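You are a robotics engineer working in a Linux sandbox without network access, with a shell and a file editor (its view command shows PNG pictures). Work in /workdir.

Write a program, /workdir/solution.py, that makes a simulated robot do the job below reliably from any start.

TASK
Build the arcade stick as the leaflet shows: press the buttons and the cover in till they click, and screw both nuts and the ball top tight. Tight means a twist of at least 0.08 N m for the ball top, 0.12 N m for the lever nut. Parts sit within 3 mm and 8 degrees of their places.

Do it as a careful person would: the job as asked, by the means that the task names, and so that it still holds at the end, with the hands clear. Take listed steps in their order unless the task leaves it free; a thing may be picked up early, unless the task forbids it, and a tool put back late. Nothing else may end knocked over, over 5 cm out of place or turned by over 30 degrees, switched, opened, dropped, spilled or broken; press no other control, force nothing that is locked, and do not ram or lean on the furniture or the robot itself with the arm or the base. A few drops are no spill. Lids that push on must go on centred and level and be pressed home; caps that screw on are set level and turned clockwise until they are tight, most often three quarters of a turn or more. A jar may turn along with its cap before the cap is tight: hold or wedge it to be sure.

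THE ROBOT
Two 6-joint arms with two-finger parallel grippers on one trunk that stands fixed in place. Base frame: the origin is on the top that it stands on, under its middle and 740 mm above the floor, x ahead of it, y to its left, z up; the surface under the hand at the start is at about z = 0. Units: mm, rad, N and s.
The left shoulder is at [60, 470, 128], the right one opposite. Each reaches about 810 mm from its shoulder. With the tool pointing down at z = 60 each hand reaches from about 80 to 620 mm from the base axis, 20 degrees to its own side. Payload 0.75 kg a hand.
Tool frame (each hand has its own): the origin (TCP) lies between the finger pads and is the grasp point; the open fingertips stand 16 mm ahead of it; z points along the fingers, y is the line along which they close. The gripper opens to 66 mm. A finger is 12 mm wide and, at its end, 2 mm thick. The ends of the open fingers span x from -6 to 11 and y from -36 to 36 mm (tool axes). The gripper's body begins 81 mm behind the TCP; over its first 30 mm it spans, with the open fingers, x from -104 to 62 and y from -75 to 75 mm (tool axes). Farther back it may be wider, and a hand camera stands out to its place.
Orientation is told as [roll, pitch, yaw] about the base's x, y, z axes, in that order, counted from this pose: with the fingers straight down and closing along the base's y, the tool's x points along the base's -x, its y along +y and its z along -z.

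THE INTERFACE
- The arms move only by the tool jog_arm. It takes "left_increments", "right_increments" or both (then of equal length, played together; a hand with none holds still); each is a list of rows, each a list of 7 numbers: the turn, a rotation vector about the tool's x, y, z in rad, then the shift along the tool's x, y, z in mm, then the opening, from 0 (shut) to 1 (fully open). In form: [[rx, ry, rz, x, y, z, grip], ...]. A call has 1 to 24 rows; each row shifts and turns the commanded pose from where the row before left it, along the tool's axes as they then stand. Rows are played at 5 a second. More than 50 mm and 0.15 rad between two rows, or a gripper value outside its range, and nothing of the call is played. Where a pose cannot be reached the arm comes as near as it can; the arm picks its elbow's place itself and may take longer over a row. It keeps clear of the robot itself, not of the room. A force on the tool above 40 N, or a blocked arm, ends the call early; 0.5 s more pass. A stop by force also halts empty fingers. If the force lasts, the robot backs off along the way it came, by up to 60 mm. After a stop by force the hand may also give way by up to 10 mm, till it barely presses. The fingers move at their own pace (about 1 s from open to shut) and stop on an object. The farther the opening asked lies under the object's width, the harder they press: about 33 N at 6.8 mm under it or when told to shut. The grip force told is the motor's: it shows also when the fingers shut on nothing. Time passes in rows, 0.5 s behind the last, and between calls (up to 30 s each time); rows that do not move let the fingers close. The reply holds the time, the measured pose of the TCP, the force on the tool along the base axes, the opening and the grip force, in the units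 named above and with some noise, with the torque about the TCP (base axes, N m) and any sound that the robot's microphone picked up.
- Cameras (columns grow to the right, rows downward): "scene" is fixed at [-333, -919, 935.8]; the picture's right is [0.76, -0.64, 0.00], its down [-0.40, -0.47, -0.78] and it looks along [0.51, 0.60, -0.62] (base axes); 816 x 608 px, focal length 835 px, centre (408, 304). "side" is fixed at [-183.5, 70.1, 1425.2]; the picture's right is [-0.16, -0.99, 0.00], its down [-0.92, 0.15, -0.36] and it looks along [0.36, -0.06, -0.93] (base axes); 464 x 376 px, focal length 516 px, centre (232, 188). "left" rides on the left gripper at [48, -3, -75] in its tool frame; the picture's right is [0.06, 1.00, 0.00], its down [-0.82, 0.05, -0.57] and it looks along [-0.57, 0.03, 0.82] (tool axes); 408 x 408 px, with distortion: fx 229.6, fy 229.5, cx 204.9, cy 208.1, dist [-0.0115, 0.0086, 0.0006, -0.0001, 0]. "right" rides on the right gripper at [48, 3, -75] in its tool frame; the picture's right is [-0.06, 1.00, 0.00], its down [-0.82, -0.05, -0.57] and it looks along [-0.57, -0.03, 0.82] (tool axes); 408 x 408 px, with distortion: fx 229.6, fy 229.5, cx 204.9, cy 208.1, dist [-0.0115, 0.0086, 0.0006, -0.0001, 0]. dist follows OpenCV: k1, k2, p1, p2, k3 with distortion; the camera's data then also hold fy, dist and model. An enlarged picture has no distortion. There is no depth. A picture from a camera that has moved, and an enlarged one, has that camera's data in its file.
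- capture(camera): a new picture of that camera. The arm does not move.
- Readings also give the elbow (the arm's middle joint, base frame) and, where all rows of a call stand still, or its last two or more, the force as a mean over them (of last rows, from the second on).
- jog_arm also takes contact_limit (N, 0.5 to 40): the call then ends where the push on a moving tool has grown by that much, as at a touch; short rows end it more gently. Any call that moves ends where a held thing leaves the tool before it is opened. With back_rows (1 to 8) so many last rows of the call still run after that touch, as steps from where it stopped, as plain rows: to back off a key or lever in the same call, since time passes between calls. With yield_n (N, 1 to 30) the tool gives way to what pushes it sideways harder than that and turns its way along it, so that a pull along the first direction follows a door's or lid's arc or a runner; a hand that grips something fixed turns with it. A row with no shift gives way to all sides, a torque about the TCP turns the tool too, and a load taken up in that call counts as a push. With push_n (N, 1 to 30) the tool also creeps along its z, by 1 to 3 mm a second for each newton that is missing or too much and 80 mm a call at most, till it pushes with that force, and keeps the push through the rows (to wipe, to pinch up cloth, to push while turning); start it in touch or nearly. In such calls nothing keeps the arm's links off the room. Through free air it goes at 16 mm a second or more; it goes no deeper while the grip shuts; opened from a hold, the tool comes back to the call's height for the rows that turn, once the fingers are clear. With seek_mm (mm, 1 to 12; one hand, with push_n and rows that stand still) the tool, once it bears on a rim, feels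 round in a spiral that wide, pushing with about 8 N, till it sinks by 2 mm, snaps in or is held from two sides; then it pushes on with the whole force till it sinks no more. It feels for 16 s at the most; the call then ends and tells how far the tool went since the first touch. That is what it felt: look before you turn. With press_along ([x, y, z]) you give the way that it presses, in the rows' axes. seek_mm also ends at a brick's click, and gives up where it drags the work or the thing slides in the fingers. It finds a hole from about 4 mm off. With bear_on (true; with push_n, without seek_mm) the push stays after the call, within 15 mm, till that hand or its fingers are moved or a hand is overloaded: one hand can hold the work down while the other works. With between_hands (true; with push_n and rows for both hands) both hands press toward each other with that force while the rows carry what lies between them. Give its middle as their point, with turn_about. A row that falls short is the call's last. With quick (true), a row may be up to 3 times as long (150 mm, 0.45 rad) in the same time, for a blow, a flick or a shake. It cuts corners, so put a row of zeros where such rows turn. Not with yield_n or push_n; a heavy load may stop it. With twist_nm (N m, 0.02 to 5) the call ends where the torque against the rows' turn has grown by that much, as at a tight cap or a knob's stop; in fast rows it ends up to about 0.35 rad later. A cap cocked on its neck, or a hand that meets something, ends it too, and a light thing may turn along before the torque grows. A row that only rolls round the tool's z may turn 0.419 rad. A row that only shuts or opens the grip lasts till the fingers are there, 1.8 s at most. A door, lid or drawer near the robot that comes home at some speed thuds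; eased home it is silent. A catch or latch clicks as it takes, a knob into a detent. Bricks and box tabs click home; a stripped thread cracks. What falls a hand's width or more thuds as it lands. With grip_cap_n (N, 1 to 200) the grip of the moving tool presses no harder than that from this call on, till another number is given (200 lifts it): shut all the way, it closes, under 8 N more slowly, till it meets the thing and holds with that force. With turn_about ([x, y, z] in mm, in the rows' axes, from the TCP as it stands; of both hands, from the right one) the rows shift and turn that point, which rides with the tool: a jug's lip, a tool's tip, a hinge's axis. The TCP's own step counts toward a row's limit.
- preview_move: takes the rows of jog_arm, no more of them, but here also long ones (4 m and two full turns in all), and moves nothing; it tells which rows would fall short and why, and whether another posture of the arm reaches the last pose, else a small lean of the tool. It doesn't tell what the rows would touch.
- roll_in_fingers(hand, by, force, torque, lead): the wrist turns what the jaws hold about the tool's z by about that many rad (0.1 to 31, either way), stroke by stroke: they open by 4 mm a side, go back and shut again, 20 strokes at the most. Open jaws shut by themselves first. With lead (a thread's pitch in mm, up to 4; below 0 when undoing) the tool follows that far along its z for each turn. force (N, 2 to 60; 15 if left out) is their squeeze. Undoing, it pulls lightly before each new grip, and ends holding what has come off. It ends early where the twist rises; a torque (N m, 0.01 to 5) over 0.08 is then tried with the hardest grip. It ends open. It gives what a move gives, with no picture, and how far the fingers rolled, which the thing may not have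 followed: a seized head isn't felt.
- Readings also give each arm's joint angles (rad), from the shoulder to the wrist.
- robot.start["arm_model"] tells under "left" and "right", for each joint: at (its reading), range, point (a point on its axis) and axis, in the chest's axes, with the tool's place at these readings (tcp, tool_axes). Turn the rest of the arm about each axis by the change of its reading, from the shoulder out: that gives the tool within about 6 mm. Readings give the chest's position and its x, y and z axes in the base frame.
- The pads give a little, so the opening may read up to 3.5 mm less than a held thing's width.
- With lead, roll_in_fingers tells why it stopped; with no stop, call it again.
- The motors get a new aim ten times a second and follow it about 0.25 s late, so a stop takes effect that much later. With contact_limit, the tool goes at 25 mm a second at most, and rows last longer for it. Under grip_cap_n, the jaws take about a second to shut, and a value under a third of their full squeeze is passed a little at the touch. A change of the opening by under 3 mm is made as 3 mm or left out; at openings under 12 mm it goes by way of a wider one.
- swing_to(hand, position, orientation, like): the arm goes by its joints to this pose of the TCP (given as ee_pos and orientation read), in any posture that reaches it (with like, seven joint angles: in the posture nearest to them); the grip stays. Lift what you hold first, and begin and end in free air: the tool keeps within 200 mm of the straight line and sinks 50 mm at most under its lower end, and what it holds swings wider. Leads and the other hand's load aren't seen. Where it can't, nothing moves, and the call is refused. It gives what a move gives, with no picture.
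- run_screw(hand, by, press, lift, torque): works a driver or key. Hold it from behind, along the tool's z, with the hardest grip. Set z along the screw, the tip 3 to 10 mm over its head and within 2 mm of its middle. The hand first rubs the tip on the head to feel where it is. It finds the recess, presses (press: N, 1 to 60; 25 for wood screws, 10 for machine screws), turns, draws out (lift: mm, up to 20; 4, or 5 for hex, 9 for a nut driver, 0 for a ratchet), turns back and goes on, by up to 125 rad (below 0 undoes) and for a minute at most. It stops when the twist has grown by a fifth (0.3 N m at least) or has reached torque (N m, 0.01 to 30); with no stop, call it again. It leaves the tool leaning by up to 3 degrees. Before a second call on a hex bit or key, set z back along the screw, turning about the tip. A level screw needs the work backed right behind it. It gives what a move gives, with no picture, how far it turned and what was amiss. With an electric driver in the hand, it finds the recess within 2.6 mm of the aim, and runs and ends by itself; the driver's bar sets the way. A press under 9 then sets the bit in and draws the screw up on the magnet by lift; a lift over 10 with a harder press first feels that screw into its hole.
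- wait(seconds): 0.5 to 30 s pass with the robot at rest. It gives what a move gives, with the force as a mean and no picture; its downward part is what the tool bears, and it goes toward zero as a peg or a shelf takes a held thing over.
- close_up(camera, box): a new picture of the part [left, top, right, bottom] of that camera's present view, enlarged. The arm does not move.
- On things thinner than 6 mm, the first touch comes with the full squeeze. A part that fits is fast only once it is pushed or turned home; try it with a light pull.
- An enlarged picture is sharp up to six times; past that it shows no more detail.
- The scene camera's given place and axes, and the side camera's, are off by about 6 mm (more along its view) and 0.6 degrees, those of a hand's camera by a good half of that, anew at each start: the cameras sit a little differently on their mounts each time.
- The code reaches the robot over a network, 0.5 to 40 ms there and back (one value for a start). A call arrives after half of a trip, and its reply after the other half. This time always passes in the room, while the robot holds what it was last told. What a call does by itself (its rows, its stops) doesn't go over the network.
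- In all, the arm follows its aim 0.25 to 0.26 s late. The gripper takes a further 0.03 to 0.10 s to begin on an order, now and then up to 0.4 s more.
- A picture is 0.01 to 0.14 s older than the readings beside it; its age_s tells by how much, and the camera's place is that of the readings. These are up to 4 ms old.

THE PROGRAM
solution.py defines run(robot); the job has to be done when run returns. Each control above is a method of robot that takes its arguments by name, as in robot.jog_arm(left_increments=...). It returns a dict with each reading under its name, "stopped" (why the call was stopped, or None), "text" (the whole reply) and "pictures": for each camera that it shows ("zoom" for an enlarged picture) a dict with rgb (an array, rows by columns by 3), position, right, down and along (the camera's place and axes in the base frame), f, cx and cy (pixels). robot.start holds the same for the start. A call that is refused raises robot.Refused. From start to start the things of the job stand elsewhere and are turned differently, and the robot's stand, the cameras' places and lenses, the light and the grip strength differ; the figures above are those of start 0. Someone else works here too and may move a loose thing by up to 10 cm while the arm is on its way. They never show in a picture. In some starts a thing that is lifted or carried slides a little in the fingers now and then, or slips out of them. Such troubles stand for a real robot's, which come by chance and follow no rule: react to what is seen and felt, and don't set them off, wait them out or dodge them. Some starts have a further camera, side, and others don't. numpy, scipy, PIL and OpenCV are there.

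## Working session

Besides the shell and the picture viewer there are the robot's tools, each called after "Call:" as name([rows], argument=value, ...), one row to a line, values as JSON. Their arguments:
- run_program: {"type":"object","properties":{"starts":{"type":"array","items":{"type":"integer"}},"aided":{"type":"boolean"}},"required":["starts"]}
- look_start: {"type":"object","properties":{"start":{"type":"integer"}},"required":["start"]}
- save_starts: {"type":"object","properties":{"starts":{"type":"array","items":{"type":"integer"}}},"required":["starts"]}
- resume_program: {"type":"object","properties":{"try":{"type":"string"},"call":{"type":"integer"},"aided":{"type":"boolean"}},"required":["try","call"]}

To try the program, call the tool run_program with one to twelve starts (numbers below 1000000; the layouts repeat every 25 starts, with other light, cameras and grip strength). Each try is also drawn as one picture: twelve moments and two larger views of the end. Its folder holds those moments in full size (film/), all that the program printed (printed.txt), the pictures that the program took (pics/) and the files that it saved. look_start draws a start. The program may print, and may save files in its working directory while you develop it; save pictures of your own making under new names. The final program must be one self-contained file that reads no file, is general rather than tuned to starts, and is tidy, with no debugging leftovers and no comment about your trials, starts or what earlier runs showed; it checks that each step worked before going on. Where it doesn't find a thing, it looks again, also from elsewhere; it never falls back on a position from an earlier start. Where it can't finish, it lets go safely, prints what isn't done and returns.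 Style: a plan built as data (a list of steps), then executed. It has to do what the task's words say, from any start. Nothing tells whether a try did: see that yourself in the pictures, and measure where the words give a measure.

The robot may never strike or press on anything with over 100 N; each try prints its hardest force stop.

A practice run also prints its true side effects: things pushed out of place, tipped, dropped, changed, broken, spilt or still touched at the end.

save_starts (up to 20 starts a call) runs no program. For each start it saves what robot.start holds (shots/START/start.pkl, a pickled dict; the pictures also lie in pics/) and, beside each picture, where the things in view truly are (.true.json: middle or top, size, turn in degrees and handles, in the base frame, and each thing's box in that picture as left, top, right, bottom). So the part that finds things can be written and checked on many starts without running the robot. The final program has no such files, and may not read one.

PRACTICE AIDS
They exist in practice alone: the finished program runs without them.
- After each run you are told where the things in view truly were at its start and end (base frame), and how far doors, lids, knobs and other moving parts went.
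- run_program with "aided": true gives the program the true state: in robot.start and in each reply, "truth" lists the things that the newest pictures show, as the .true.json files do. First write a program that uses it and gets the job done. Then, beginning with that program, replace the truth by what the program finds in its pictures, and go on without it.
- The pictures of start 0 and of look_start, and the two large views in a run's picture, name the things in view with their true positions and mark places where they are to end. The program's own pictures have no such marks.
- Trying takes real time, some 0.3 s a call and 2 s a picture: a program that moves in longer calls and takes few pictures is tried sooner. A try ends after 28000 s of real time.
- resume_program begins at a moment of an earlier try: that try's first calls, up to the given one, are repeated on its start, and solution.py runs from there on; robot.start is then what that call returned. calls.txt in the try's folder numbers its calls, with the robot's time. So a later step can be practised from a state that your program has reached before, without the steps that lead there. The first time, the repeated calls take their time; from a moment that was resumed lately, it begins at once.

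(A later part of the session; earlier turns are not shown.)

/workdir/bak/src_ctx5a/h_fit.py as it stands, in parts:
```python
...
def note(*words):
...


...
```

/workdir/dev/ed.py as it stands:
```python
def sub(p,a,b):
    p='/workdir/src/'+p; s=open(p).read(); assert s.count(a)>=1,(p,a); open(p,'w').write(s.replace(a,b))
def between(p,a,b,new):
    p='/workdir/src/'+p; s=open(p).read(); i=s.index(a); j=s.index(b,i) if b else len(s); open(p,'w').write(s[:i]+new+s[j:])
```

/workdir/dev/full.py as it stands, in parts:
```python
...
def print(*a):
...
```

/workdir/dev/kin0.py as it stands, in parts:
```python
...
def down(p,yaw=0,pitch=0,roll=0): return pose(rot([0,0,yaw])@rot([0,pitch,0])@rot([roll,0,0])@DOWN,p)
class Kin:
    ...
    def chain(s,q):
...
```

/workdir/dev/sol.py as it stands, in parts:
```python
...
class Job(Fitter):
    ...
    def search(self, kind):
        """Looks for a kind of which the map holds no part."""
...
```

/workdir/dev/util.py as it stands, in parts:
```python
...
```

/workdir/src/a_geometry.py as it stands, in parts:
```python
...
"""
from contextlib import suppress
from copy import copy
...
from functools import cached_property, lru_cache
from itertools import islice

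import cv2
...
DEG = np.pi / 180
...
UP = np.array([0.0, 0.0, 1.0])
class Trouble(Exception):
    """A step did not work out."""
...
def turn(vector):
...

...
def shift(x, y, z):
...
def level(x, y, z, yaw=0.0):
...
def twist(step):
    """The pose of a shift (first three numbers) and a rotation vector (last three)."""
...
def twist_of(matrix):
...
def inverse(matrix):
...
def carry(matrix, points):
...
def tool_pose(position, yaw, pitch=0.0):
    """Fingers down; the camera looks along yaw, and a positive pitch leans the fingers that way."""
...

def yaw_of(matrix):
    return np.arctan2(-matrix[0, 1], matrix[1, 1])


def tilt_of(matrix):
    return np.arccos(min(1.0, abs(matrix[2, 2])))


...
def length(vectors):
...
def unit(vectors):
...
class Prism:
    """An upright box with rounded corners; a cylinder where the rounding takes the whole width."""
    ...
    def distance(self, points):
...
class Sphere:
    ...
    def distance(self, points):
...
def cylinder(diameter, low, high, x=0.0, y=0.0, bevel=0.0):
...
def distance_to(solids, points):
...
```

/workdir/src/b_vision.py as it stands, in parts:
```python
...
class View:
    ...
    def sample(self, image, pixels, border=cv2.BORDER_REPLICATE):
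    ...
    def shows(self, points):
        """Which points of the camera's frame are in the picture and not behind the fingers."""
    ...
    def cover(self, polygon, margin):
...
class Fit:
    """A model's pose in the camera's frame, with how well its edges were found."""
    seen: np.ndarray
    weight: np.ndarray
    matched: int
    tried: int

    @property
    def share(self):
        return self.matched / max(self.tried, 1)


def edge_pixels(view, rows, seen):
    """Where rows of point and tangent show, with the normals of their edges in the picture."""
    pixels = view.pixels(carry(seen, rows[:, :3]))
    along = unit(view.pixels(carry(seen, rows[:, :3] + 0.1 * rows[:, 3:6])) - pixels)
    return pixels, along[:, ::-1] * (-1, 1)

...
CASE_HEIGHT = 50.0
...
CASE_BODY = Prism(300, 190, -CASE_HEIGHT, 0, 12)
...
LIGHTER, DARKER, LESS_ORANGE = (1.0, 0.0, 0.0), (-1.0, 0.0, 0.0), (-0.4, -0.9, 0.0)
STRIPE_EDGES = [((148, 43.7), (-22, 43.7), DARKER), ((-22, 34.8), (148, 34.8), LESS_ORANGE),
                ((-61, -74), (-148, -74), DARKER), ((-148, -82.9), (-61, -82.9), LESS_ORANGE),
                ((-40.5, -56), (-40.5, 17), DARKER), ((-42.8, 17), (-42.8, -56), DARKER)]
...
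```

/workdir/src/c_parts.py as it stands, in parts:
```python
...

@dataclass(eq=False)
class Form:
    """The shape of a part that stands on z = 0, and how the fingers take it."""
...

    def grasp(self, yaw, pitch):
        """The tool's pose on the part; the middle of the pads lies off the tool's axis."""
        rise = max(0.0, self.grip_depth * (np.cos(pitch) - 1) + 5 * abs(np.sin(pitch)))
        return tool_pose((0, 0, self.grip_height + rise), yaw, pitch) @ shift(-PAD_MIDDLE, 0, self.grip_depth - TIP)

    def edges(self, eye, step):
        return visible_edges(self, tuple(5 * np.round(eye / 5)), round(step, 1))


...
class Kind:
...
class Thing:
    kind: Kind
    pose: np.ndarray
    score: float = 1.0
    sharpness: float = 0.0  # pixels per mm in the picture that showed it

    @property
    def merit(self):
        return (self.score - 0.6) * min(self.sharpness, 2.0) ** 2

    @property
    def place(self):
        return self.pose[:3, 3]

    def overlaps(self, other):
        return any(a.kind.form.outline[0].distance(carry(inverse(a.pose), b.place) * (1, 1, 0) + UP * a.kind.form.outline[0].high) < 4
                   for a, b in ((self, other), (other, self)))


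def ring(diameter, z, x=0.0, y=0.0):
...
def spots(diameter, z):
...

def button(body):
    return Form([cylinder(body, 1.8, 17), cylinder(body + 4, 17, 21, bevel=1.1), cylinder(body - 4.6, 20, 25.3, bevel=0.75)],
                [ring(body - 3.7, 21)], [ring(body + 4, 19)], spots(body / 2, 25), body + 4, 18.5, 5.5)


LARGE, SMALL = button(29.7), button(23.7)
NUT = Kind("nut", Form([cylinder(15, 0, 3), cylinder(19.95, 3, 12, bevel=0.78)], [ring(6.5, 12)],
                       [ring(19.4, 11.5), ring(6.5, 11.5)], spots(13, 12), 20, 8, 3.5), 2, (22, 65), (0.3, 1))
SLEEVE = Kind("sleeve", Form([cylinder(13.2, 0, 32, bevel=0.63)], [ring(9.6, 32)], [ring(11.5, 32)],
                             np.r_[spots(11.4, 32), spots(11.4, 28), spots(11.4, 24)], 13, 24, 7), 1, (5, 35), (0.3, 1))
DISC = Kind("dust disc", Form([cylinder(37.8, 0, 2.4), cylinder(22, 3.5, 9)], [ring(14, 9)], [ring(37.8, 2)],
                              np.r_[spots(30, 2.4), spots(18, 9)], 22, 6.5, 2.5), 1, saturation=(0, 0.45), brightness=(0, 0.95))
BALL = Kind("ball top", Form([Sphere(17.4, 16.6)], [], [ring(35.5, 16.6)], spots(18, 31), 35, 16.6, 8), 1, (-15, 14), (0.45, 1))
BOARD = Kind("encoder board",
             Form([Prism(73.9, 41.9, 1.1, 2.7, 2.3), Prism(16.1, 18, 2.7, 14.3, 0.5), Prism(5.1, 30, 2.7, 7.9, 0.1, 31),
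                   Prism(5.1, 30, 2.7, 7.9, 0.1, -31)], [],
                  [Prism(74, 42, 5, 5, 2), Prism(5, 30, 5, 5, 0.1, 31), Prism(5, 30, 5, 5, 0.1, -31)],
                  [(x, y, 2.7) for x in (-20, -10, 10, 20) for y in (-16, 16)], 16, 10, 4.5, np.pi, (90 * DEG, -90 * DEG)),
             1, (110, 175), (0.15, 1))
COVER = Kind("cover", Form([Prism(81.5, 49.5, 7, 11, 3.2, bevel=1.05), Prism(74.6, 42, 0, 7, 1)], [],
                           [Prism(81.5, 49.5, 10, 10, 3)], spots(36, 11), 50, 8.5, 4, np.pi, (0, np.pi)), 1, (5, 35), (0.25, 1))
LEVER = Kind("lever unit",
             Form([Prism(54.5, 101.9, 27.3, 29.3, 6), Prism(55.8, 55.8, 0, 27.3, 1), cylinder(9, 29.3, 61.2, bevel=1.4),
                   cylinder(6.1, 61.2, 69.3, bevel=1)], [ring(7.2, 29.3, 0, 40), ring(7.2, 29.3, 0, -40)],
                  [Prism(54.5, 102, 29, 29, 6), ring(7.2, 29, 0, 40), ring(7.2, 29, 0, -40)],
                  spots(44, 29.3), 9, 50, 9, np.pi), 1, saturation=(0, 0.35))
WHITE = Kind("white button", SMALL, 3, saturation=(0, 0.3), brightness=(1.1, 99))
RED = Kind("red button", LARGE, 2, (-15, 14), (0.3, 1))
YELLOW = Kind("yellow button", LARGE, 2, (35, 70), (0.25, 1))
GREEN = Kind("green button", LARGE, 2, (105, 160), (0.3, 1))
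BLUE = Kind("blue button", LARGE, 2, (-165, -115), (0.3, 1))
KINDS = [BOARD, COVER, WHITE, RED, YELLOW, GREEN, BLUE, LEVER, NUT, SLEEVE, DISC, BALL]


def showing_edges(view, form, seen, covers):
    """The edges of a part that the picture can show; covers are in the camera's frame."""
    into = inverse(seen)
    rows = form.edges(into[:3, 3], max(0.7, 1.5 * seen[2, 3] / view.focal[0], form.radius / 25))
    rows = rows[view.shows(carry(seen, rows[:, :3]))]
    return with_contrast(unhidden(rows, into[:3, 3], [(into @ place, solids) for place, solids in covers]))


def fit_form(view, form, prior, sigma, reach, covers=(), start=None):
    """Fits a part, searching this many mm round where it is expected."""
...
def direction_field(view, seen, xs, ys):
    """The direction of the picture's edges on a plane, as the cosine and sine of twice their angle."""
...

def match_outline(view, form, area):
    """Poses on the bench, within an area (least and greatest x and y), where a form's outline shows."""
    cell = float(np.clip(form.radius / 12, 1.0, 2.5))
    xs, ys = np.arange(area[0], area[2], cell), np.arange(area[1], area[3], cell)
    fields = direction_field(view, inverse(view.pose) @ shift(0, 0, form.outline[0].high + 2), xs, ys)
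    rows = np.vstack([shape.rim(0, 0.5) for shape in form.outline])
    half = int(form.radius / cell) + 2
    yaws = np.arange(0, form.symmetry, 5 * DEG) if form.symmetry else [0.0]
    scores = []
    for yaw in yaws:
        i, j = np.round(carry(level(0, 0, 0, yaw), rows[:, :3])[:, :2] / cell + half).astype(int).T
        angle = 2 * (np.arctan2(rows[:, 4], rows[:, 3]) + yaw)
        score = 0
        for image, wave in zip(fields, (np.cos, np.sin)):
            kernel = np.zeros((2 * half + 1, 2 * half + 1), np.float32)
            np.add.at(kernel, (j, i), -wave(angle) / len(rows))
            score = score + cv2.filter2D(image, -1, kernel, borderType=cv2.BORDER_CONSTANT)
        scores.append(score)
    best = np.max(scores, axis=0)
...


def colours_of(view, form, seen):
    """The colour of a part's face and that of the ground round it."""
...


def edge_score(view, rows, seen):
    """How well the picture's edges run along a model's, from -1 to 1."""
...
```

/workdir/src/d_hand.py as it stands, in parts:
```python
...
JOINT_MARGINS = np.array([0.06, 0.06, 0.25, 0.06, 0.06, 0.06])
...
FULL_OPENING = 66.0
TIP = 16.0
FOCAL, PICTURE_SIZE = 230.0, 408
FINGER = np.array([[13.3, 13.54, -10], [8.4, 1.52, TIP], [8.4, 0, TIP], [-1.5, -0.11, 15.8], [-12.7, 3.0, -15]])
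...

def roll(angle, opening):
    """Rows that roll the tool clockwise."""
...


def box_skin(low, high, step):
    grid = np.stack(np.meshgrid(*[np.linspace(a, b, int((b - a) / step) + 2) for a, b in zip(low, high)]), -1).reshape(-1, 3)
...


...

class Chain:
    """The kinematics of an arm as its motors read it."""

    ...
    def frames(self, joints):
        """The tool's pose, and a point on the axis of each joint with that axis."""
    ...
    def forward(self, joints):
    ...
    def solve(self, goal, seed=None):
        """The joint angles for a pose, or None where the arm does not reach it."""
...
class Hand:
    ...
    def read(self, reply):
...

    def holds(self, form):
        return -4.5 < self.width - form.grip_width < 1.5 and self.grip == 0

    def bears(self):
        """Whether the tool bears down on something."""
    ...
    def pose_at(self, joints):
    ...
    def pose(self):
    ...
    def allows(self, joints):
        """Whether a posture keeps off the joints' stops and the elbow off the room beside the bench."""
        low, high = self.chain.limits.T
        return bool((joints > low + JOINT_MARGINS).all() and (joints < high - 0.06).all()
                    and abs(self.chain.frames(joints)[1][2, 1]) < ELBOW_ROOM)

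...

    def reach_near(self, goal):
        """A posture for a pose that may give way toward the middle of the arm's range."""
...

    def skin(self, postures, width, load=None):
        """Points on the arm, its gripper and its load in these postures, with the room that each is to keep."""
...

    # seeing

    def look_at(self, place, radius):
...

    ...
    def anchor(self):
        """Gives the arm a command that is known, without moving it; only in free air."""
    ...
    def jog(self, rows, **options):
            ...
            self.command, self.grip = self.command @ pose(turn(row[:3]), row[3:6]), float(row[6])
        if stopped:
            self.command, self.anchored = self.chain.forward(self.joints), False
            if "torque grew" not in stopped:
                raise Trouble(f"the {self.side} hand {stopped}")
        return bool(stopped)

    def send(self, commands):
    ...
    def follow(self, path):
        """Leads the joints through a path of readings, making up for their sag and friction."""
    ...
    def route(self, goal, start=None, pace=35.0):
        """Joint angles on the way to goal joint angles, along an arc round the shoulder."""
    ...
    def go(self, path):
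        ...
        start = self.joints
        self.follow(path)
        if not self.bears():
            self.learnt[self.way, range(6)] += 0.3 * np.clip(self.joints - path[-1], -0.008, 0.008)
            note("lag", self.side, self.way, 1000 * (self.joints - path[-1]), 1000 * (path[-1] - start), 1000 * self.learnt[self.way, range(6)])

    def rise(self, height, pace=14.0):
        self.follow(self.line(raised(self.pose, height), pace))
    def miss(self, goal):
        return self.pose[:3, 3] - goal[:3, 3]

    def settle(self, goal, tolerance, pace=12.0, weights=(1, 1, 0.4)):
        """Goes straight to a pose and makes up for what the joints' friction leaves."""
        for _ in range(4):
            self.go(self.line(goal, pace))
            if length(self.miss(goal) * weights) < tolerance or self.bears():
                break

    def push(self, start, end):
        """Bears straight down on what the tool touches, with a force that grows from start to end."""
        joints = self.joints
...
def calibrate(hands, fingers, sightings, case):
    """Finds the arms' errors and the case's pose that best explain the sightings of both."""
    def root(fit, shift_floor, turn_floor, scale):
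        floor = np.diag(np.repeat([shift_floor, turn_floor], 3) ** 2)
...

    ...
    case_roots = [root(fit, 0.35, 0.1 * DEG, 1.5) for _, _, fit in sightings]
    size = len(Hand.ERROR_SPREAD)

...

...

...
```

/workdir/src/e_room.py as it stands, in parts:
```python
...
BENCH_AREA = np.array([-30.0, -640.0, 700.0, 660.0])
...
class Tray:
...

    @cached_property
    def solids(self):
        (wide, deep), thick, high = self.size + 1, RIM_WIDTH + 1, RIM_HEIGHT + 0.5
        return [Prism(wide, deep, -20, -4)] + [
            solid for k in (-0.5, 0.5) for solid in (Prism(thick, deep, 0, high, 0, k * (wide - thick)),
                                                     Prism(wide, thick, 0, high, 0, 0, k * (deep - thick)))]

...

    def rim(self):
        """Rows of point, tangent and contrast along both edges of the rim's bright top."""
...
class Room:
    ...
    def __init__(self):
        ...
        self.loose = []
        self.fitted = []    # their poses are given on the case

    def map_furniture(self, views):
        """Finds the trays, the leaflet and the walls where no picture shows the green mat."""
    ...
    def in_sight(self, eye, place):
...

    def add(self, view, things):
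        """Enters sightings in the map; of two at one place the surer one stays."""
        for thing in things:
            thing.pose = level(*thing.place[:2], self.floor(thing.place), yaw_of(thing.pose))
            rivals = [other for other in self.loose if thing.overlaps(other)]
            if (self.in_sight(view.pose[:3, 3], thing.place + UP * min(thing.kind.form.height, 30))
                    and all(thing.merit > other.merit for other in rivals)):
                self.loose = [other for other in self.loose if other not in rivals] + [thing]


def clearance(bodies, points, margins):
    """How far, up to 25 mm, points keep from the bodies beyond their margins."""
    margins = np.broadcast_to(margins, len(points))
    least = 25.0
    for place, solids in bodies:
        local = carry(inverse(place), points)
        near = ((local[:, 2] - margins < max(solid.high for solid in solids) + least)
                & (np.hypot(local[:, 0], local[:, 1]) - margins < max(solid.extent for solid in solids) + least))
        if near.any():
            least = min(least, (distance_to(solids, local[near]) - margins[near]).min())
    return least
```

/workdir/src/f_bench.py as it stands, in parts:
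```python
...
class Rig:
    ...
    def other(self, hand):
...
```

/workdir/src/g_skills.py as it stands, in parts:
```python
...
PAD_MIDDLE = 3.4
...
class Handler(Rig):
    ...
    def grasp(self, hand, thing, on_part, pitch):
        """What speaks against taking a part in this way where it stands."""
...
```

View /workdir/v/m.jpg

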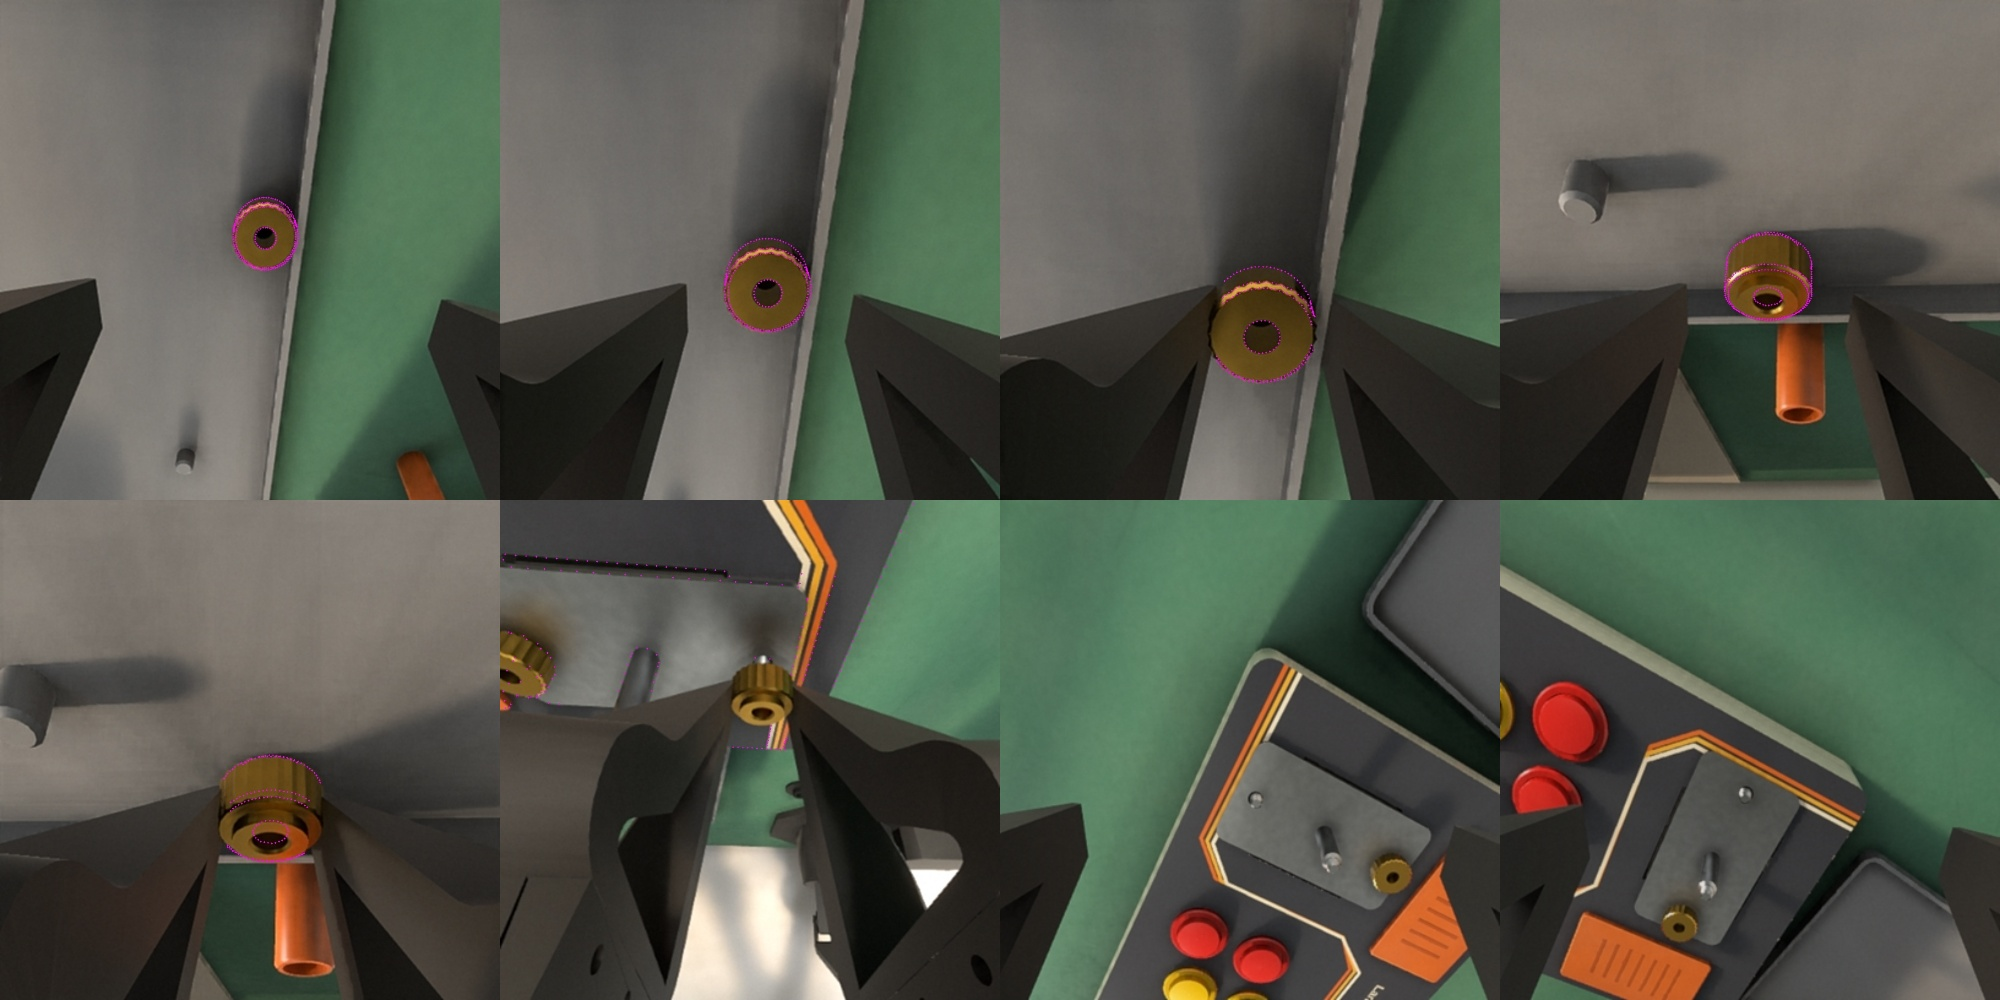

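```bash
cd /workdir
cp -r src bak/src_run036; python3 - <<'EOF'
import re,glob,collections
W=collections.defaultdict(list)
for f in sorted(glob.glob('/workdir/runs/03[456]*/log.txt')):
    for l in open(f):
        if l.startswith('=='): step=l.split(maxsplit=3)[3].strip()
        m=re.search(r' w ([\d.]+)',l)
        if m: W[step].append(float(m[1]))
for k,v in W.items(): print(k,min(v),sorted(v)[len(v)//2],max(v))
EOF
grep -n "grip_\|\.holds(\|\.grasp(\|PITCHES" src/*.py | cut -c1-170; cat dev/h2.py | head -40
```

```text
encoder board 14.7 14.8 14.9
cover 48.6 48.8 48.9
white button 25.8 25.9 26.2
red button 31.7 31.8 32.1
yellow button 31.7 31.9 32.2
green button 31.7 32.0 32.2
blue button 31.8 32.0 32.2
lever unit 8.0 8.1 8.2
nut 17.5 17.5 20.8
sleeve 11.6 12.2 12.2
dust disc 19.9 20.2 20.6
ball top 32.3 33.3 33.4
src/c_parts.py:12:    grip_width: float
src/c_parts.py:13:    grip_height: float
src/c_parts.py:14:    grip_depth: float       # how far the fingertips reach below that height
src/c_parts.py:16:    grip_yaws: tuple = tuple(np.arange(0, 360, 15) * DEG)
src/c_parts.py:33:        rise = max(0.0, self.grip_depth * (np.cos(pitch) - 1) + 5 * abs(np.sin(pitch)))
src/c_parts.py:34:        return tool_pose((0, 0, self.grip_height + rise), yaw, pitch) @ shift(-PAD_MIDDLE, 0, self.grip_depth - TIP)
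src/d_hand.py:152:        return -4.5 < self.width - form.grip_width < 1.5 and self.grip == 0
src/g_skills.py:8:PITCHES = np.array([0, 12, -12, 22, -22, 32, -30, 40]) * DEG
src/g_skills.py:42:        tool, width = thing.pose @ on_part, thing.kind.form.grip_width
src/g_skills.py:59:        found = [self.grasp(hand, thing, form.grasp(yaw, pitch), pitch) for yaw in form.grip_yaws]
src/g_skills.py:79:                cost = shortfall(self.gap(hand, postures, form.grip_width + 6) + 2)
src/g_skills.py:129:        if self.grasp(hand, thing, grasp.on_part, 0).cost > grasp.cost + 6:
src/g_skills.py:146:        hand.set_opening(0, grip_cap_n=200)
src/g_skills.py:158:        if not hand.holds(form):
src/g_skills.py:163:        pads = inverse(hand.mount) @ shift(PAD_MIDDLE, 0, TIP - form.grip_depth)
src/g_skills.py:177:        hand.set_opening(hand.held.kind.form.grip_width + 7)
src/h_fit.py:41:        for pitch in PITCHES:
src/h_fit.py:63:            upright = [inverse(step.kind.form.grasp(yaw, 0)) for yaw in step.kind.form.grip_yaws[:2]]
src/h_fit.py:180:        form, opening = step.kind.form, step.kind.form.grip_width + 8
src/h_fit.py:203:            if not hand.holds(form):
src/h_fit.py:207:                tight = hand.tighten(step.twist + TWIST_MARGIN) and hand.holds(form)
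src/i_job.py:29:        if held is None or not hand.holds(held.kind.form):
from util import *
from sol import *
import time,collections
ims=[]
np.set_printoptions(precision=1,suppress=True,linewidth=190)
for s in sys.argv[1:]:
    D=pickle.load(open(f'runs/010_start{s}/survey.pkl','rb'))
    V=[unpack(d) for d in D['views']]
    r=Room(); r.case=D['case']; t=time.time(); r.map_furniture(V); t1=time.time()
    for v in V:
        c=v.pose[:2,3]
        r.add(v,detect(v,KINDS,np.r_[np.maximum(c-400,BENCH_AREA[:2]),np.minimum(c+400,BENCH_AREA[2:])]))
    n=collections.Counter(t.kind.name for t in r.loose)
    print(s,round(t1-t,1),round(time.time()-t1),{k.name:n[k.name] for k in KINDS if n[k.name]!=k.count},[(t.kind.name,t.place[:2],round(t.score,2),round(t.sharpness,1)) for t in r.loose if t.merit<.12 or n[t.kind.name]!=t.kind.count],r.walls[0].x-200,r.walls[1].y-200,[t.size for t in r.trays])
    pickle.dump(r,open(f'runs/010_start{s}/room.pkl','wb'))
    xs,ys=np.arange(-60,720,1.5),np.arange(-640,660,1.5)
    best=np.full((len(ys),len(xs)),1e9); im=np.zeros((len(ys),len(xs),3),np.uint8)
    x,y=np.meshgrid(xs,ys)
    for v in V[::3]:
        px,k=flatten(v,inverse(v.pose)@shift(0,0,12),xs,ys);  d=np.sqrt((x-v.pose[0,3])**2+(y-v.pose[1,3])**2+v.pose[2,3]**2)**2/v.focal[0]+1e9*(1-k)
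        m=d<best; im[m]=v.sample(v.rgb,px)[m]; best[m]=d[m]
    for P,so in r.obstacles():
        for o in so:
            if isinstance(o,Prism) and o.wide<500 and o.deep<500:
                for p in carry(P,o.rim(0,5)[:,:3]):
                    i,j=int((p[0]+60)/1.5+.5),int((p[1]+640)/1.5+.5)
                    if 0<=i<len(xs) and 0<=j<len(ys): im[j,i]=(255,0,255)
    ims.append(im.transpose(1,0,2)[::-1,::-1,::-1].copy())
mont(ims[:4],'v/b.png',2)
```

```bash
cd /workdir && cat > /tmp/e.py <<'EOF'
exec(open('/workdir/dev/ed.py').read())
# ---- geometry
sub('a_geometry.py','''from itertools import islice
''','''from itertools import islice, product
''')
sub('a_geometry.py','''def yaw_of(matrix):''','''def swung(matrix, vector, point):
    """A pose turned by a rotation vector about a point, both given in its own frame."""
    return matrix @ pose(turn(vector), point) @ shift(*np.negative(point))


def turn_between(start, end):
    """The least rotation vector that brings one direction to another."""
    axis = np.cross(start, end)
    return unit(axis) * np.arctan2(length(axis), np.dot(start, end))


def yaw_of(matrix):''')
sub('a_geometry.py','''    return np.arccos(min(1.0, abs(matrix[2, 2])))
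''','''    return np.arccos(np.clip(matrix[2, 2], -1, 1))
''')
sub('b_vision.py','''        return self.matched / max(self.tried, 1)
''','''        return self.matched / max(self.tried, 1)

    def certainty(self, shift_floor, turn_floor, scale):
        """The matrix that measures a small change of the pose in spreads, none less than the floors."""
        floor = np.diag(np.repeat([shift_floor, turn_floor], 3) ** 2)
        doubt = np.linalg.inv(self.weight + np.diag([1e-3] * 3 + [10] * 3)) * scale ** 2 + floor
        return np.linalg.cholesky(np.linalg.inv(doubt)).T
''')
between('d_hand.py','    def root(fit,','    size = len(Hand','''    finger_roots = [fingers[hand].certainty(0.1, 0.1 * DEG, 1.0) for hand in hands]
    case_roots = [fit.certainty(0.35, 0.1 * DEG, 1.5) for _, _, fit in sightings]
''')
sub('b_vision.py','''((-22, 34.8), (148, 34.8), LESS_ORANGE)''','''((-22, 34.6), (148, 34.6), LESS_ORANGE)''')
sub('b_vision.py','''((-148, -82.9), (-61, -82.9), LESS_ORANGE)''','''((-148, -83.1), (-61, -83.1), LESS_ORANGE)''')
# ---- parts
between('c_parts.py','@dataclass(eq=False)\nclass Form','    @property\n    def radius','''TIP, PAD_MIDDLE = 16.0, 3.4     # where the fingers end along the tool's z, and their pads' middle along its x
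LENGTHWISE, CROSSWISE = (0, np.pi), (np.pi / 2, -np.pi / 2)


@dataclass
class Grip:
    """A place where the fingers take a part."""
    width: float
    height: float
    depth: float            # how far the fingertips reach past it
    yaws: tuple = tuple(np.arange(0, 360, 15) * DEG)
    x: float = 0.0

    @property
    def pads(self):
        """The place in the tool's frame."""
        return np.array([PAD_MIDDLE, 0, TIP - self.depth])

    def tool(self, yaw, pitch=0.0, sway=0.0, side=0.0):
        """The tool's pose on the part; it comes from a side, which is 0 for the top, and leans from there."""
        rise = max(0.0, self.depth * (np.cos(pitch) - 1) + 5 * abs(np.sin(pitch)))
        frame = level(self.x, 0, self.height, yaw) @ twist((0, 0, 0, 0, -side, 0))
        return swung(frame @ tool_pose(UP * rise, 0, pitch) @ shift(*-self.pads), (sway, 0, 0), self.pads)

    def squared(self, in_hand):
        """How a part sits in the tool's frame once the jaws have turned it square to themselves."""
        middle = np.array([self.x, 0, self.height])
        across = max(((-np.sin(yaw), np.cos(yaw), 0) for yaw in self.yaws), key=in_hand[1, :3].dot)
        return shift(0, -carry(in_hand, middle)[1], 0) @ swung(in_hand, turn_between(across, in_hand[1, :3]), middle)


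@dataclass(eq=False)
class Form:
    """The shape of a part that stands on z = 0, and how the fingers take it."""
    solids: list
    marks: list             # flat outlines on the solids, such as the mouths of holes
    outline: list           # flat outlines at one height, by which the part is searched for
    face: list              # points that show its colour
    grip: Grip
    rescue: Grip            # for a part that has fallen over
    symmetry: float = 0.0   # the turn after which it looks the same; 0 where it is round

''')
between('c_parts.py','    def grasp(self, yaw, pitch)','    def edges(self, eye, step)','''    @cached_property
    def middle(self):
        return (self.skin.min(0) + self.skin.max(0)) / 2

''')
sub('c_parts.py','''    sharpness: float = 0.0  # pixels per mm in the picture that showed it
''','''    sharpness: float = 0.0  # pixels per mm in the picture that showed it
    standing: bool = True   # upright on the mat or on a tray
    grip: Grip = None       # by which a hand holds it
''')
sub('c_parts.py','''        return self.pose[:3, 3]

    def overlaps(self, other):
        return any(a.kind.form.outline[0].distance(carry(inverse(a.pose), b.place) * (1, 1, 0) + UP * a.kind.form.outline[0].high) < 4
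                   for a, b in ((self, other), (other, self)))
''','''        return self.pose[:3, 3]

    @property
    def middle(self):
        return carry(self.pose, self.kind.form.middle)

    def shades(self, place):
        """Whether a place lies under or over the part."""
        column = np.c_[np.tile(place[:2], (45, 1)), np.arange(0, 90, 2)]
        return distance_to(self.kind.form.solids, carry(inverse(self.pose), column)).min() < 4
''')
between('c_parts.py','def button(body)','WHITE = Kind','''def button(body):
    return Form([cylinder(body, 1.8, 17), cylinder(body + 4, 17, 21, bevel=1.1), cylinder(body - 4.6, 20, 25.3, bevel=0.75)],
                [ring(body - 3.7, 21)], [ring(body + 4, 19)], spots(body / 2, 25), Grip(body + 4, 18.5, 5.5), Grip(body + 4, 18, 4.5))


LARGE, SMALL = button(29.7), button(23.7)
NUT = Kind("nut",
           Form([cylinder(15, 0, 3), cylinder(19.95, 3, 12, bevel=0.78)], [ring(6.5, 12), ring(6.5, 0)],
                [ring(19.4, 11.5), ring(6.5, 11.5)], spots(13, 12), Grip(20, 8, 3.5), Grip(20, 6, 3)), 2, (22, 65), (0.3, 1))
SLEEVE = Kind("sleeve",
              Form([cylinder(13.2, 0, 32, bevel=0.63)], [ring(9.6, 32), ring(9.6, 0)], [ring(11.5, 32)],
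                   np.r_[spots(11.4, 32), spots(11.4, 28), spots(11.4, 24)], Grip(13, 24, 7), Grip(13, 6, 4)), 1, (5, 35), (0.3, 1))
DISC = Kind("dust disc",
            Form([cylinder(37.8, 0, 2.4), cylinder(22, 3.5, 9)], [ring(14, 9), ring(14, 0)], [ring(37.8, 2)],
                 np.r_[spots(30, 2.4), spots(18, 9)], Grip(22, 6.5, 2.5), Grip(37.8, 1.2, 4)),
            1, saturation=(0, 0.45), brightness=(0, 0.95))
BALL = Kind("ball top", Form([Sphere(17.4, 16.6)], [], [ring(35.5, 16.6)], spots(18, 31), Grip(35, 16.6, 8), Grip(35, 16.6, 8)),
            1, (-15, 14), (0.45, 1))
BOARD = Kind("encoder board",
             Form([Prism(73.9, 41.9, 1.1, 2.7, 2.3), Prism(16.1, 18, 2.7, 14.3, 0.5), Prism(5.1, 30, 2.7, 7.9, 0.1, 31),
                   Prism(5.1, 30, 2.7, 7.9, 0.1, -31)], [],
                  [Prism(74, 42, 5, 5, 2), Prism(5, 30, 5, 5, 0.1, 31), Prism(5, 30, 5, 5, 0.1, -31)],
                  [(x, y, 2.7) for x in (-20, -10, 10, 20) for y in (-16, 16)],
                  Grip(16, 10, 4.5, CROSSWISE), Grip(42, 1.9, 5, LENGTHWISE), np.pi), 1, (110, 175), (0.15, 1))
COVER = Kind("cover",
             Form([Prism(81.5, 49.5, 7, 11, 3.2, bevel=1.05), Prism(74.6, 42, 0, 7, 1)], [], [Prism(81.5, 49.5, 10, 10, 3)],
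                  spots(36, 11), Grip(50, 8.5, 4, LENGTHWISE), Grip(42, 3, 3, LENGTHWISE, 18), np.pi), 1, (5, 35), (0.25, 1))
LEVER = Kind("lever unit",
             Form([Prism(54.5, 101.9, 27.3, 29.3, 6), Prism(55.8, 55.8, 0, 27.3, 1), cylinder(9, 29.3, 61.2, bevel=1.4),
                   cylinder(6.1, 61.2, 69.3, bevel=1)], [ring(7.2, z, 0, y) for z in (27.3, 29.3) for y in (40, -40)],
                  [Prism(54.5, 102, 29, 29, 6), ring(7.2, 29, 0, 40), ring(7.2, 29, 0, -40)],
                  spots(44, 29.3), Grip(9, 50, 9), Grip(55.8, 14, 6, LENGTHWISE + CROSSWISE), np.pi), 1, saturation=(0, 0.35))
''')
between('c_parts.py','def match_outline','def colours_of','''def correlate(fields, cells, tangents):
    """How well edges, given in cells round a middle, run along a direction field wherever that middle is put."""
    half = int(np.abs(cells).max()) + 2
    i, j = np.round(cells + half).astype(int).T
    score = 0
    for image, wave in zip(fields, (np.cos, np.sin)):
        kernel = np.zeros((2 * half + 1, 2 * half + 1), np.float32)
        np.add.at(kernel, (j, i), -wave(2 * np.arctan2(tangents[:, 1], tangents[:, 0])) / len(cells))
        score = score + cv2.filter2D(image, -1, kernel, borderType=cv2.BORDER_CONSTANT)
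    return score


def match_outline(view, form, area):
    """Poses on the bench, within an area (least and greatest x and y), where a form's outline shows."""
    xs, ys = np.arange(area[0], area[2], form.cell), np.arange(area[1], area[3], form.cell)
    fields = direction_field(view, inverse(view.pose) @ shift(0, 0, form.outline[0].high + 2), xs, ys)
    rows = np.vstack([shape.rim(0, 0.5) for shape in form.outline])
    yaws = np.arange(0, form.symmetry, 5 * DEG) if form.symmetry else [0.0]
    scores = [correlate(fields, *(rows[:, k:k + 3] @ turn(UP * yaw)[:2].T / form.cell for k in (0, 3))) for yaw in yaws]
    best, span = np.max(scores, axis=0), int(form.radius / form.cell) + 2
    peaks = np.argwhere((best > 0.45) & (best == cv2.dilate(best, np.ones((span, span)))))
    return [level(xs[i], ys[j], 0, yaws[np.argmax([score[j, i] for score in scores])]) for j, i in peaks]


''')
sub('c_parts.py','''    @property
    def height(self):
        return max(solid.high for solid in self.solids)
''','''    @property
    def height(self):
        return max(solid.high for solid in self.solids)

    @property
    def cell(self):
        """The step in which it is searched for."""
        return float(np.clip(self.radius / 12, 1.0, 2.5))
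''')
sub('c_parts.py','''    @property
    def radius(self):''','''    @cached_property
    def radius(self):''')
open('/workdir/src/c_parts.py','a').write('''

# ---------------------------------------------------------------- parts that have fallen

def resemblance(tones, wanted):
    """How near colours are to that of a part, from 0 to 1; strong colours may fade or be shaded."""
    vivid = length(wanted[1:])
    return np.exp(-length((tones - wanted) / (0.45 + 0.15 * vivid, 0.45 + 0.25 * vivid, 0.25 + 0.25 * vivid)) ** 2)


def colour_patches(view, wanted, size):
    """Directions, in the camera's frame, of patches of a colour and a size in pixels; the plainest first."""
    alike = np.float32(resemblance(view.tones, wanted))
    alike *= 1 - cv2.dilate(1 - view.free, np.ones((5, 5)))
    patch = cv2.GaussianBlur(alike, (0, 0), size / 2) - cv2.GaussianBlur(alike, (0, 0), 1.5 * size)
    peaks = np.argwhere((patch > 0.08) & (patch == cv2.dilate(patch, np.ones((int(2 * size),) * 2))))
    peaks = peaks[np.argsort(-patch[tuple(peaks.T)])]
    return np.c_[(peaks[:, ::-1] - view.centre) / view.focal, np.ones(len(peaks))]


def attitudes(form):
    """Ways in which a part may lie, as poses with its middle at the origin."""
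    axes = np.eye(3)[[1, 0]] if form.symmetry else np.eye(3)[[1]]
    tilted = [] if form is BALL.form else list(product(axes, (25, 50, 80, 100, 130, 155), range(0, 360, 15)))
    flat = list(product(axes[:1], (0, 180) if tilted else (0,), range(0, 180, 10) if form.symmetry else (0,)))
    return [level(0, 0, 0, yaw * DEG) @ pose(turn(axis * tilt * DEG), (0, 0, 0)) @ shift(*-form.middle)
            for axis, tilt, yaw in flat + tilted]


def match_attitudes(view, form, poses, place):
    """For each way to lie near a place: how well the picture shows it, and the ray on which its middle is then."""
    into = inverse(view.pose) @ shift(*place)
    span, extent = 14 + 0.3 * form.radius, length(form.skin - form.middle).max()
    cells = form.cell * np.arange(-int((span + 1.2 * extent) / form.cell), int((span + 1.2 * extent) / form.cell) + 1)
    fields = direction_field(view, shift(*into[:3, 3]), cells, cells)
    near = np.hypot(*np.meshgrid(cells, cells)) < span
    found = []
    for seen in (into @ lying for lying in poses):
        rows = form.edges(inverse(seen)[:3, 3], form.cell)
        pixels, normals = edge_pixels(view, rows, seen)
        flat = (pixels - view.pixels(into[:3, 3])) * into[2, 3] / view.focal / form.cell
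        _, score, _, (i, j) = cv2.minMaxLoc(correlate(fields, flat, normals[:, ::-1] * (-1, 1)) * near)
        found.append((score, view.pose[:3, :3] @ unit(into[:3, 3] + (cells[i], cells[j], 0))))
    return found


def meeting(views, rays):
    """The point nearest to a ray of each camera."""
    across = [np.eye(3) - np.outer(ray, ray) for ray in rays]
    return np.linalg.solve(sum(across), sum(matrix @ view.pose[:3, 3] for matrix, view in zip(across, views)))


def fit_together(views, form, rough, bodies):
    """Fits a part in several pictures at once; gives how much of its edges they bear out, their share, and its pose."""
    lean = 1e-4 if form is BALL.form else 12 * DEG
    sigma = 4, 4, 4, lean, lean, lean if form.symmetry else 1e-4
    for reach in (1.5 * form.cell + 1, 1.5, 0.8):
        fits = [fit_form(view, form, inverse(view.pose) @ rough, sigma, reach, in_frame(view.pose, bodies)) for view in views]
        scales = [fit.certainty(0.4, 0.4 * DEG, 2.0) for fit in fits]
        changes = [scale @ twist_of(inverse(rough) @ view.pose @ fit.seen) for scale, view, fit in zip(scales, views, fits)]
        rough = rough @ twist(np.linalg.lstsq(np.vstack(scales), np.concatenate(changes), rcond=None)[0])
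    fits = [fit_form(view, form, inverse(view.pose) @ rough, (0.3, 0.3, 0.3, 1e-3, 1e-3, 1e-3), 0.5, in_frame(view.pose, bodies))
            for view in views]
    scores = [edge_score(view, showing_edges(view, form, fit.seen, in_frame(view.pose, bodies)), fit.seen) for view, fit in zip(views, fits)]
    sizes = [fit.tried for fit in fits]
    return np.dot(np.subtract(scores, 0.35), sizes), np.dot(scores, sizes) / (sum(sizes) + 20), rough


def locate(views, form, place, bodies):
    """The pose of a part that lies anyhow near a place, with how well the pictures show it."""
    poses = attitudes(form)
    matches = list(zip(*[match_attitudes(view, form, poses, place) for view in views]))
    ranks = np.argsort([-sum(score for score, _ in match) for match in matches])
    chosen = [k for way in (-1, 0, 1) for k in [k for k in ranks if round(0.8 * poses[k][2, 2]) == way][:3]]
    fits = [fit_together(views, form, shift(*meeting(views, [ray for _, ray in matches[k]])) @ poses[k], bodies) for k in chosen]
    note("  located", [(int(a), round(b, 2), int(tilt_of(c) / DEG)) for a, b, c in fits])
    return max(fits, key=lambda fit: fit[0])[1:]
''')
sub('c_parts.py','''def showing_edges(view, form, seen, covers):''','''def in_frame(frame, bodies):
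    """Bodies, which are pairs of a pose and solids, as seen from a frame."""
    return [(inverse(frame) @ place, solids) for place, solids in bodies]


def showing_edges(view, form, seen, covers):''')
sub('c_parts.py','''[(into @ place, solids) for place, solids in covers]))''','''in_frame(seen, covers)))''')
# ---- hand
sub('d_hand.py','''TIP = 16.0
''','')
between('d_hand.py','def box_skin','class Chain','''def box_skin(box, step):
    low, high = ((box.x + k * box.wide / 2, box.y + k * box.deep / 2, z) for k, z in ((-1, box.low), (1, box.high)))
    grid = np.stack(np.meshgrid(*[np.linspace(a, b, int((b - a) / step) + 2) for a, b in zip(low, high)]), -1).reshape(-1, 3)
    return grid[((grid == low) | (grid == high)).any(1)]


GRIPPER_BODY = [Prism(62, 152, -102, -73, x=-3), Prism(42, 44, -97, -73, x=41), Prism(78, 54, -137, -95, x=-73),
                Prism(70, 60, -220, -137, x=-5)]
BODY_SKIN = np.vstack([box_skin(box, 22) for box in GRIPPER_BODY])
FINGER_CUTS = (TIP, 12, 8, 3, -3, -10, -20, -32, -45, -58, -72)


def finger_cut(z):
    """A finger's least and greatest x at a height, and how far its two faces stand from the pad's end."""
    return (np.interp(z, (-50, -15, TIP), (-26, -12.7, -1.5)), np.interp(z, (-50, -10, TIP), (27, 13.3, 8.4)),
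            0.1 * (TIP - z), np.interp(z, (-45, -10, TIP), (29, 13.5, 1.5)))


@lru_cache(64)
def gripper_skin(width):
    """Points on the gripper, in the tool's frame, with the room that each is to keep."""
    rows = []
    for z in FINGER_CUTS:
        back, front, inner, outer = finger_cut(z)
        rows += [(x, k * (width / 2 + y), z, 0.04 * (TIP - z)) for k in (-1, 1) for y in (inner, outer)
                 for x in np.linspace(back, front, 5)]
    return np.vstack([rows, np.c_[BODY_SKIN, np.full(len(BODY_SKIN), 7.0)]])


def gripper_solids(width):
    solids = list(GRIPPER_BODY)
    for high, low in zip(FINGER_CUTS, FINGER_CUTS[1:]):
        back, front, inner, outer = finger_cut((high + low) / 2)
        solids += [Prism(front - back, outer - inner, low, high, 0, (back + front) / 2, k * (width + inner + outer) / 2)
                   for k in (-1, 1)]
    return solids


''')
sub('d_hand.py','''    def holds(self, form):
        return -4.5 < self.width - form.grip_width < 1.5 and self.grip == 0
''','''    def holds(self, grip):
        return -4.5 < self.width - grip.width < 0.5 and self.jaws == 0

    def empty(self):
        return self.width < 3 or self.jaws > 0
''')
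import re
for f in ('d_hand.py','f_bench.py','g_skills.py','h_fit.py'):
    p='/workdir/src/'+f; s=open(p).read(); s=re.sub(r'(self|hand)\.grip\b',r'\1.jaws',s); open(p,'w').write(s)
sub('d_hand.py','''        """Whether a posture keeps off the joints' stops and the elbow off the room beside the bench."""
        low, high = self.chain.limits.T
        return bool((joints > low + JOINT_MARGINS).all() and (joints < high - 0.06).all()
''','''        """Whether a posture keeps off the joints' stops, the wrist bent, and the elbow off the room beside the bench."""
        low, high = self.chain.limits.T
        return bool((joints > low + JOINT_MARGINS).all() and (joints < high - 0.06).all() and joints[4] > 0.35
''')
sub('d_hand.py','''    def reach_near(self, goal):''','''    def reach_tilted(self, goal):
        """A posture for a pose that is far from pointing down."""
        swing, joints = turn_between(goal[:3, 2], -UP), None
        for share in np.linspace(1, 0, 2 + int(2 * length(swing))):
            joints = self.reach(pose(turn(share * swing) @ goal[:3, :3], goal[:3, 3]), joints)
            if joints is None:
                break
        return joints

    def permits(self, postures):
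        """Whether the robot's guard against itself lets the arm go through these postures, with a little to spare."""
        place = self.chain.forward(postures[-1])[:3, 3]
        inward = min((self.chain.shoulder - place)[:2], -place[:2], key=length)
        if length(inward) > 270:
            return True
        way = self.route(postures[0])
        poses = [self.chain.forward(joints) for joints in way[::len(way) // 16 + 1]]
        poses += [shift(*5 * unit(inward), 0) @ self.chain.forward(joints) for joints in postures]
        text = self.robot.preview_move(**{self.side + "_increments": rows_through([self.command] + poses, 1.0)})["text"]
        return all(int(row) <= len(poses) - len(postures) for row in re.findall(r"\\d+", text.split("(")[0]))

    def reach_near(self, goal):''')
sub('a_geometry.py','from contextlib import suppress','import re\nfrom contextlib import suppress')
sub('d_hand.py','''        rows = [[*np.roll(twist_of(inverse(a) @ b), 3).tolist(), self.jaws] for a, b in zip(poses, poses[1:])]
''','''        rows = rows_through(poses, self.jaws)
''')
sub('d_hand.py','''def roll(angle, opening):''','''def rows_through(poses, jaws):
    return [[*np.roll(twist_of(inverse(a) @ b), 3).tolist(), jaws] for a, b in zip(poses, poses[1:])]


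def roll(angle, opening):''')
sub('d_hand.py','''    # seeing
''','''    def bodies(self, joints):
        """The gripper and the forearm in a posture, as obstacles for the other hand."""
        _, points, _ = self.chain.frames(joints)
        forearm = pose(turn(turn_between(UP, points[2] - points[4])), points[4])
        return [(self.pose_at(joints), gripper_solids(self.width)), (forearm, [cylinder(90, -30, 320)])]

    # seeing
''')
sub('d_hand.py','''        if stopped:
            self.command, self.anchored = self.chain.forward(self.joints), False
            if "torque grew" not in stopped:
                raise Trouble(f"the {self.side} hand {stopped}")
        return bool(stopped)
''','''        if stopped or "out of reach" in self.reply["text"]:
            self.command, self.anchored = self.chain.forward(self.joints), False
        if self.held and self.empty():
            raise Trouble(f"the {self.held.kind.name} has slipped out")
        if stopped and "torque grew" not in stopped:
            raise Trouble(stopped)
        return bool(stopped)
''')
sub('d_hand.py','''        self.follow(path)
        if not self.bears():
            self.learnt''','''        self.follow(path)
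        if not self.anchored and not self.bears():
            self.anchor()
            self.follow(self.route(path[-1]))
        elif not self.bears():
            self.learnt''')
# ---- room
sub('e_room.py','''        self.fitted = []    # their poses are given on the case
''','''        self.fitted = []    # their poses are given on the case
        self.tones = {}     # the colour of each kind
''')
between('e_room.py','    def add(self, view, things)','def clearance','''    def add(self, view, things):
        """Enters sightings of standing parts in the map; of two at one place the surer one stays."""
        for thing in things:
            thing.pose = level(*thing.place[:2], self.floor(thing.place), yaw_of(thing.pose))
            if self.in_sight(view.pose[:3, 3], thing.place + UP * min(thing.kind.form.height, 30)) and self.enter(thing):
                face = carry(inverse(view.pose) @ thing.pose, thing.kind.form.face)
                self.tones[thing.kind] = np.median(view.sample(view.tones, view.pixels(face)), axis=0)

    def enter(self, thing):
        rivals = [other for other in self.loose if thing.shades(other.middle) or other.shades(thing.middle)]
        if any(other.merit >= thing.merit for other in rivals):
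            return False
        self.loose = [other for other in self.loose if other not in rivals] + [thing]
        return True

    def strays(self, view, kind):
        """Places where a picture shows the colour of a kind that no known part accounts for."""
        wanted, into, view = self.tones[kind], inverse(view.pose), copy(view)
        view.free = view.free.copy()
        for thing, frame in [(thing, into) for thing in self.loose] + [(thing, into @ self.case) for thing in self.fitted]:
            points = carry(frame @ thing.pose, thing.kind.form.skin)
            if resemblance(self.tones[thing.kind], wanted) > 0.05 and points[:, 2].min() > 20:
                view.cover(points[cv2.convexHull(np.float32(points[:, :2] / points[:, 2:]), returnPoints=False)[:, 0]],
                           2 * view.focal[0] / points[:, 2].min())
        eye, height, places = view.pose[:3, 3], min(kind.form.radius, 14), []
        for ray in colour_patches(view, wanted, kind.form.radius * view.focal[0] / eye[2]) @ view.pose[:3, :3].T:
            high, low = (eye + ray * (z + height - eye[2]) / min(ray[2], -1e-3) for z in (CASE_HEIGHT, 0))
            place = high if CASE_BODY.distance(carry(inverse(self.case), high - UP * 2 * height)) < 0 else low
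            if (place[:2] > BENCH_AREA[:2]).all() and (place[:2] < BENCH_AREA[2:]).all() and self.in_sight(eye, place):
                places.append(place)
        return places


''')
EOF
python3 /tmp/e.py; ls runs/010_start1 runs/*start1 -d
```

```text
runs/006_start1
runs/007_start1
runs/010_start1
runs/010_start1
runs/037_start1
```

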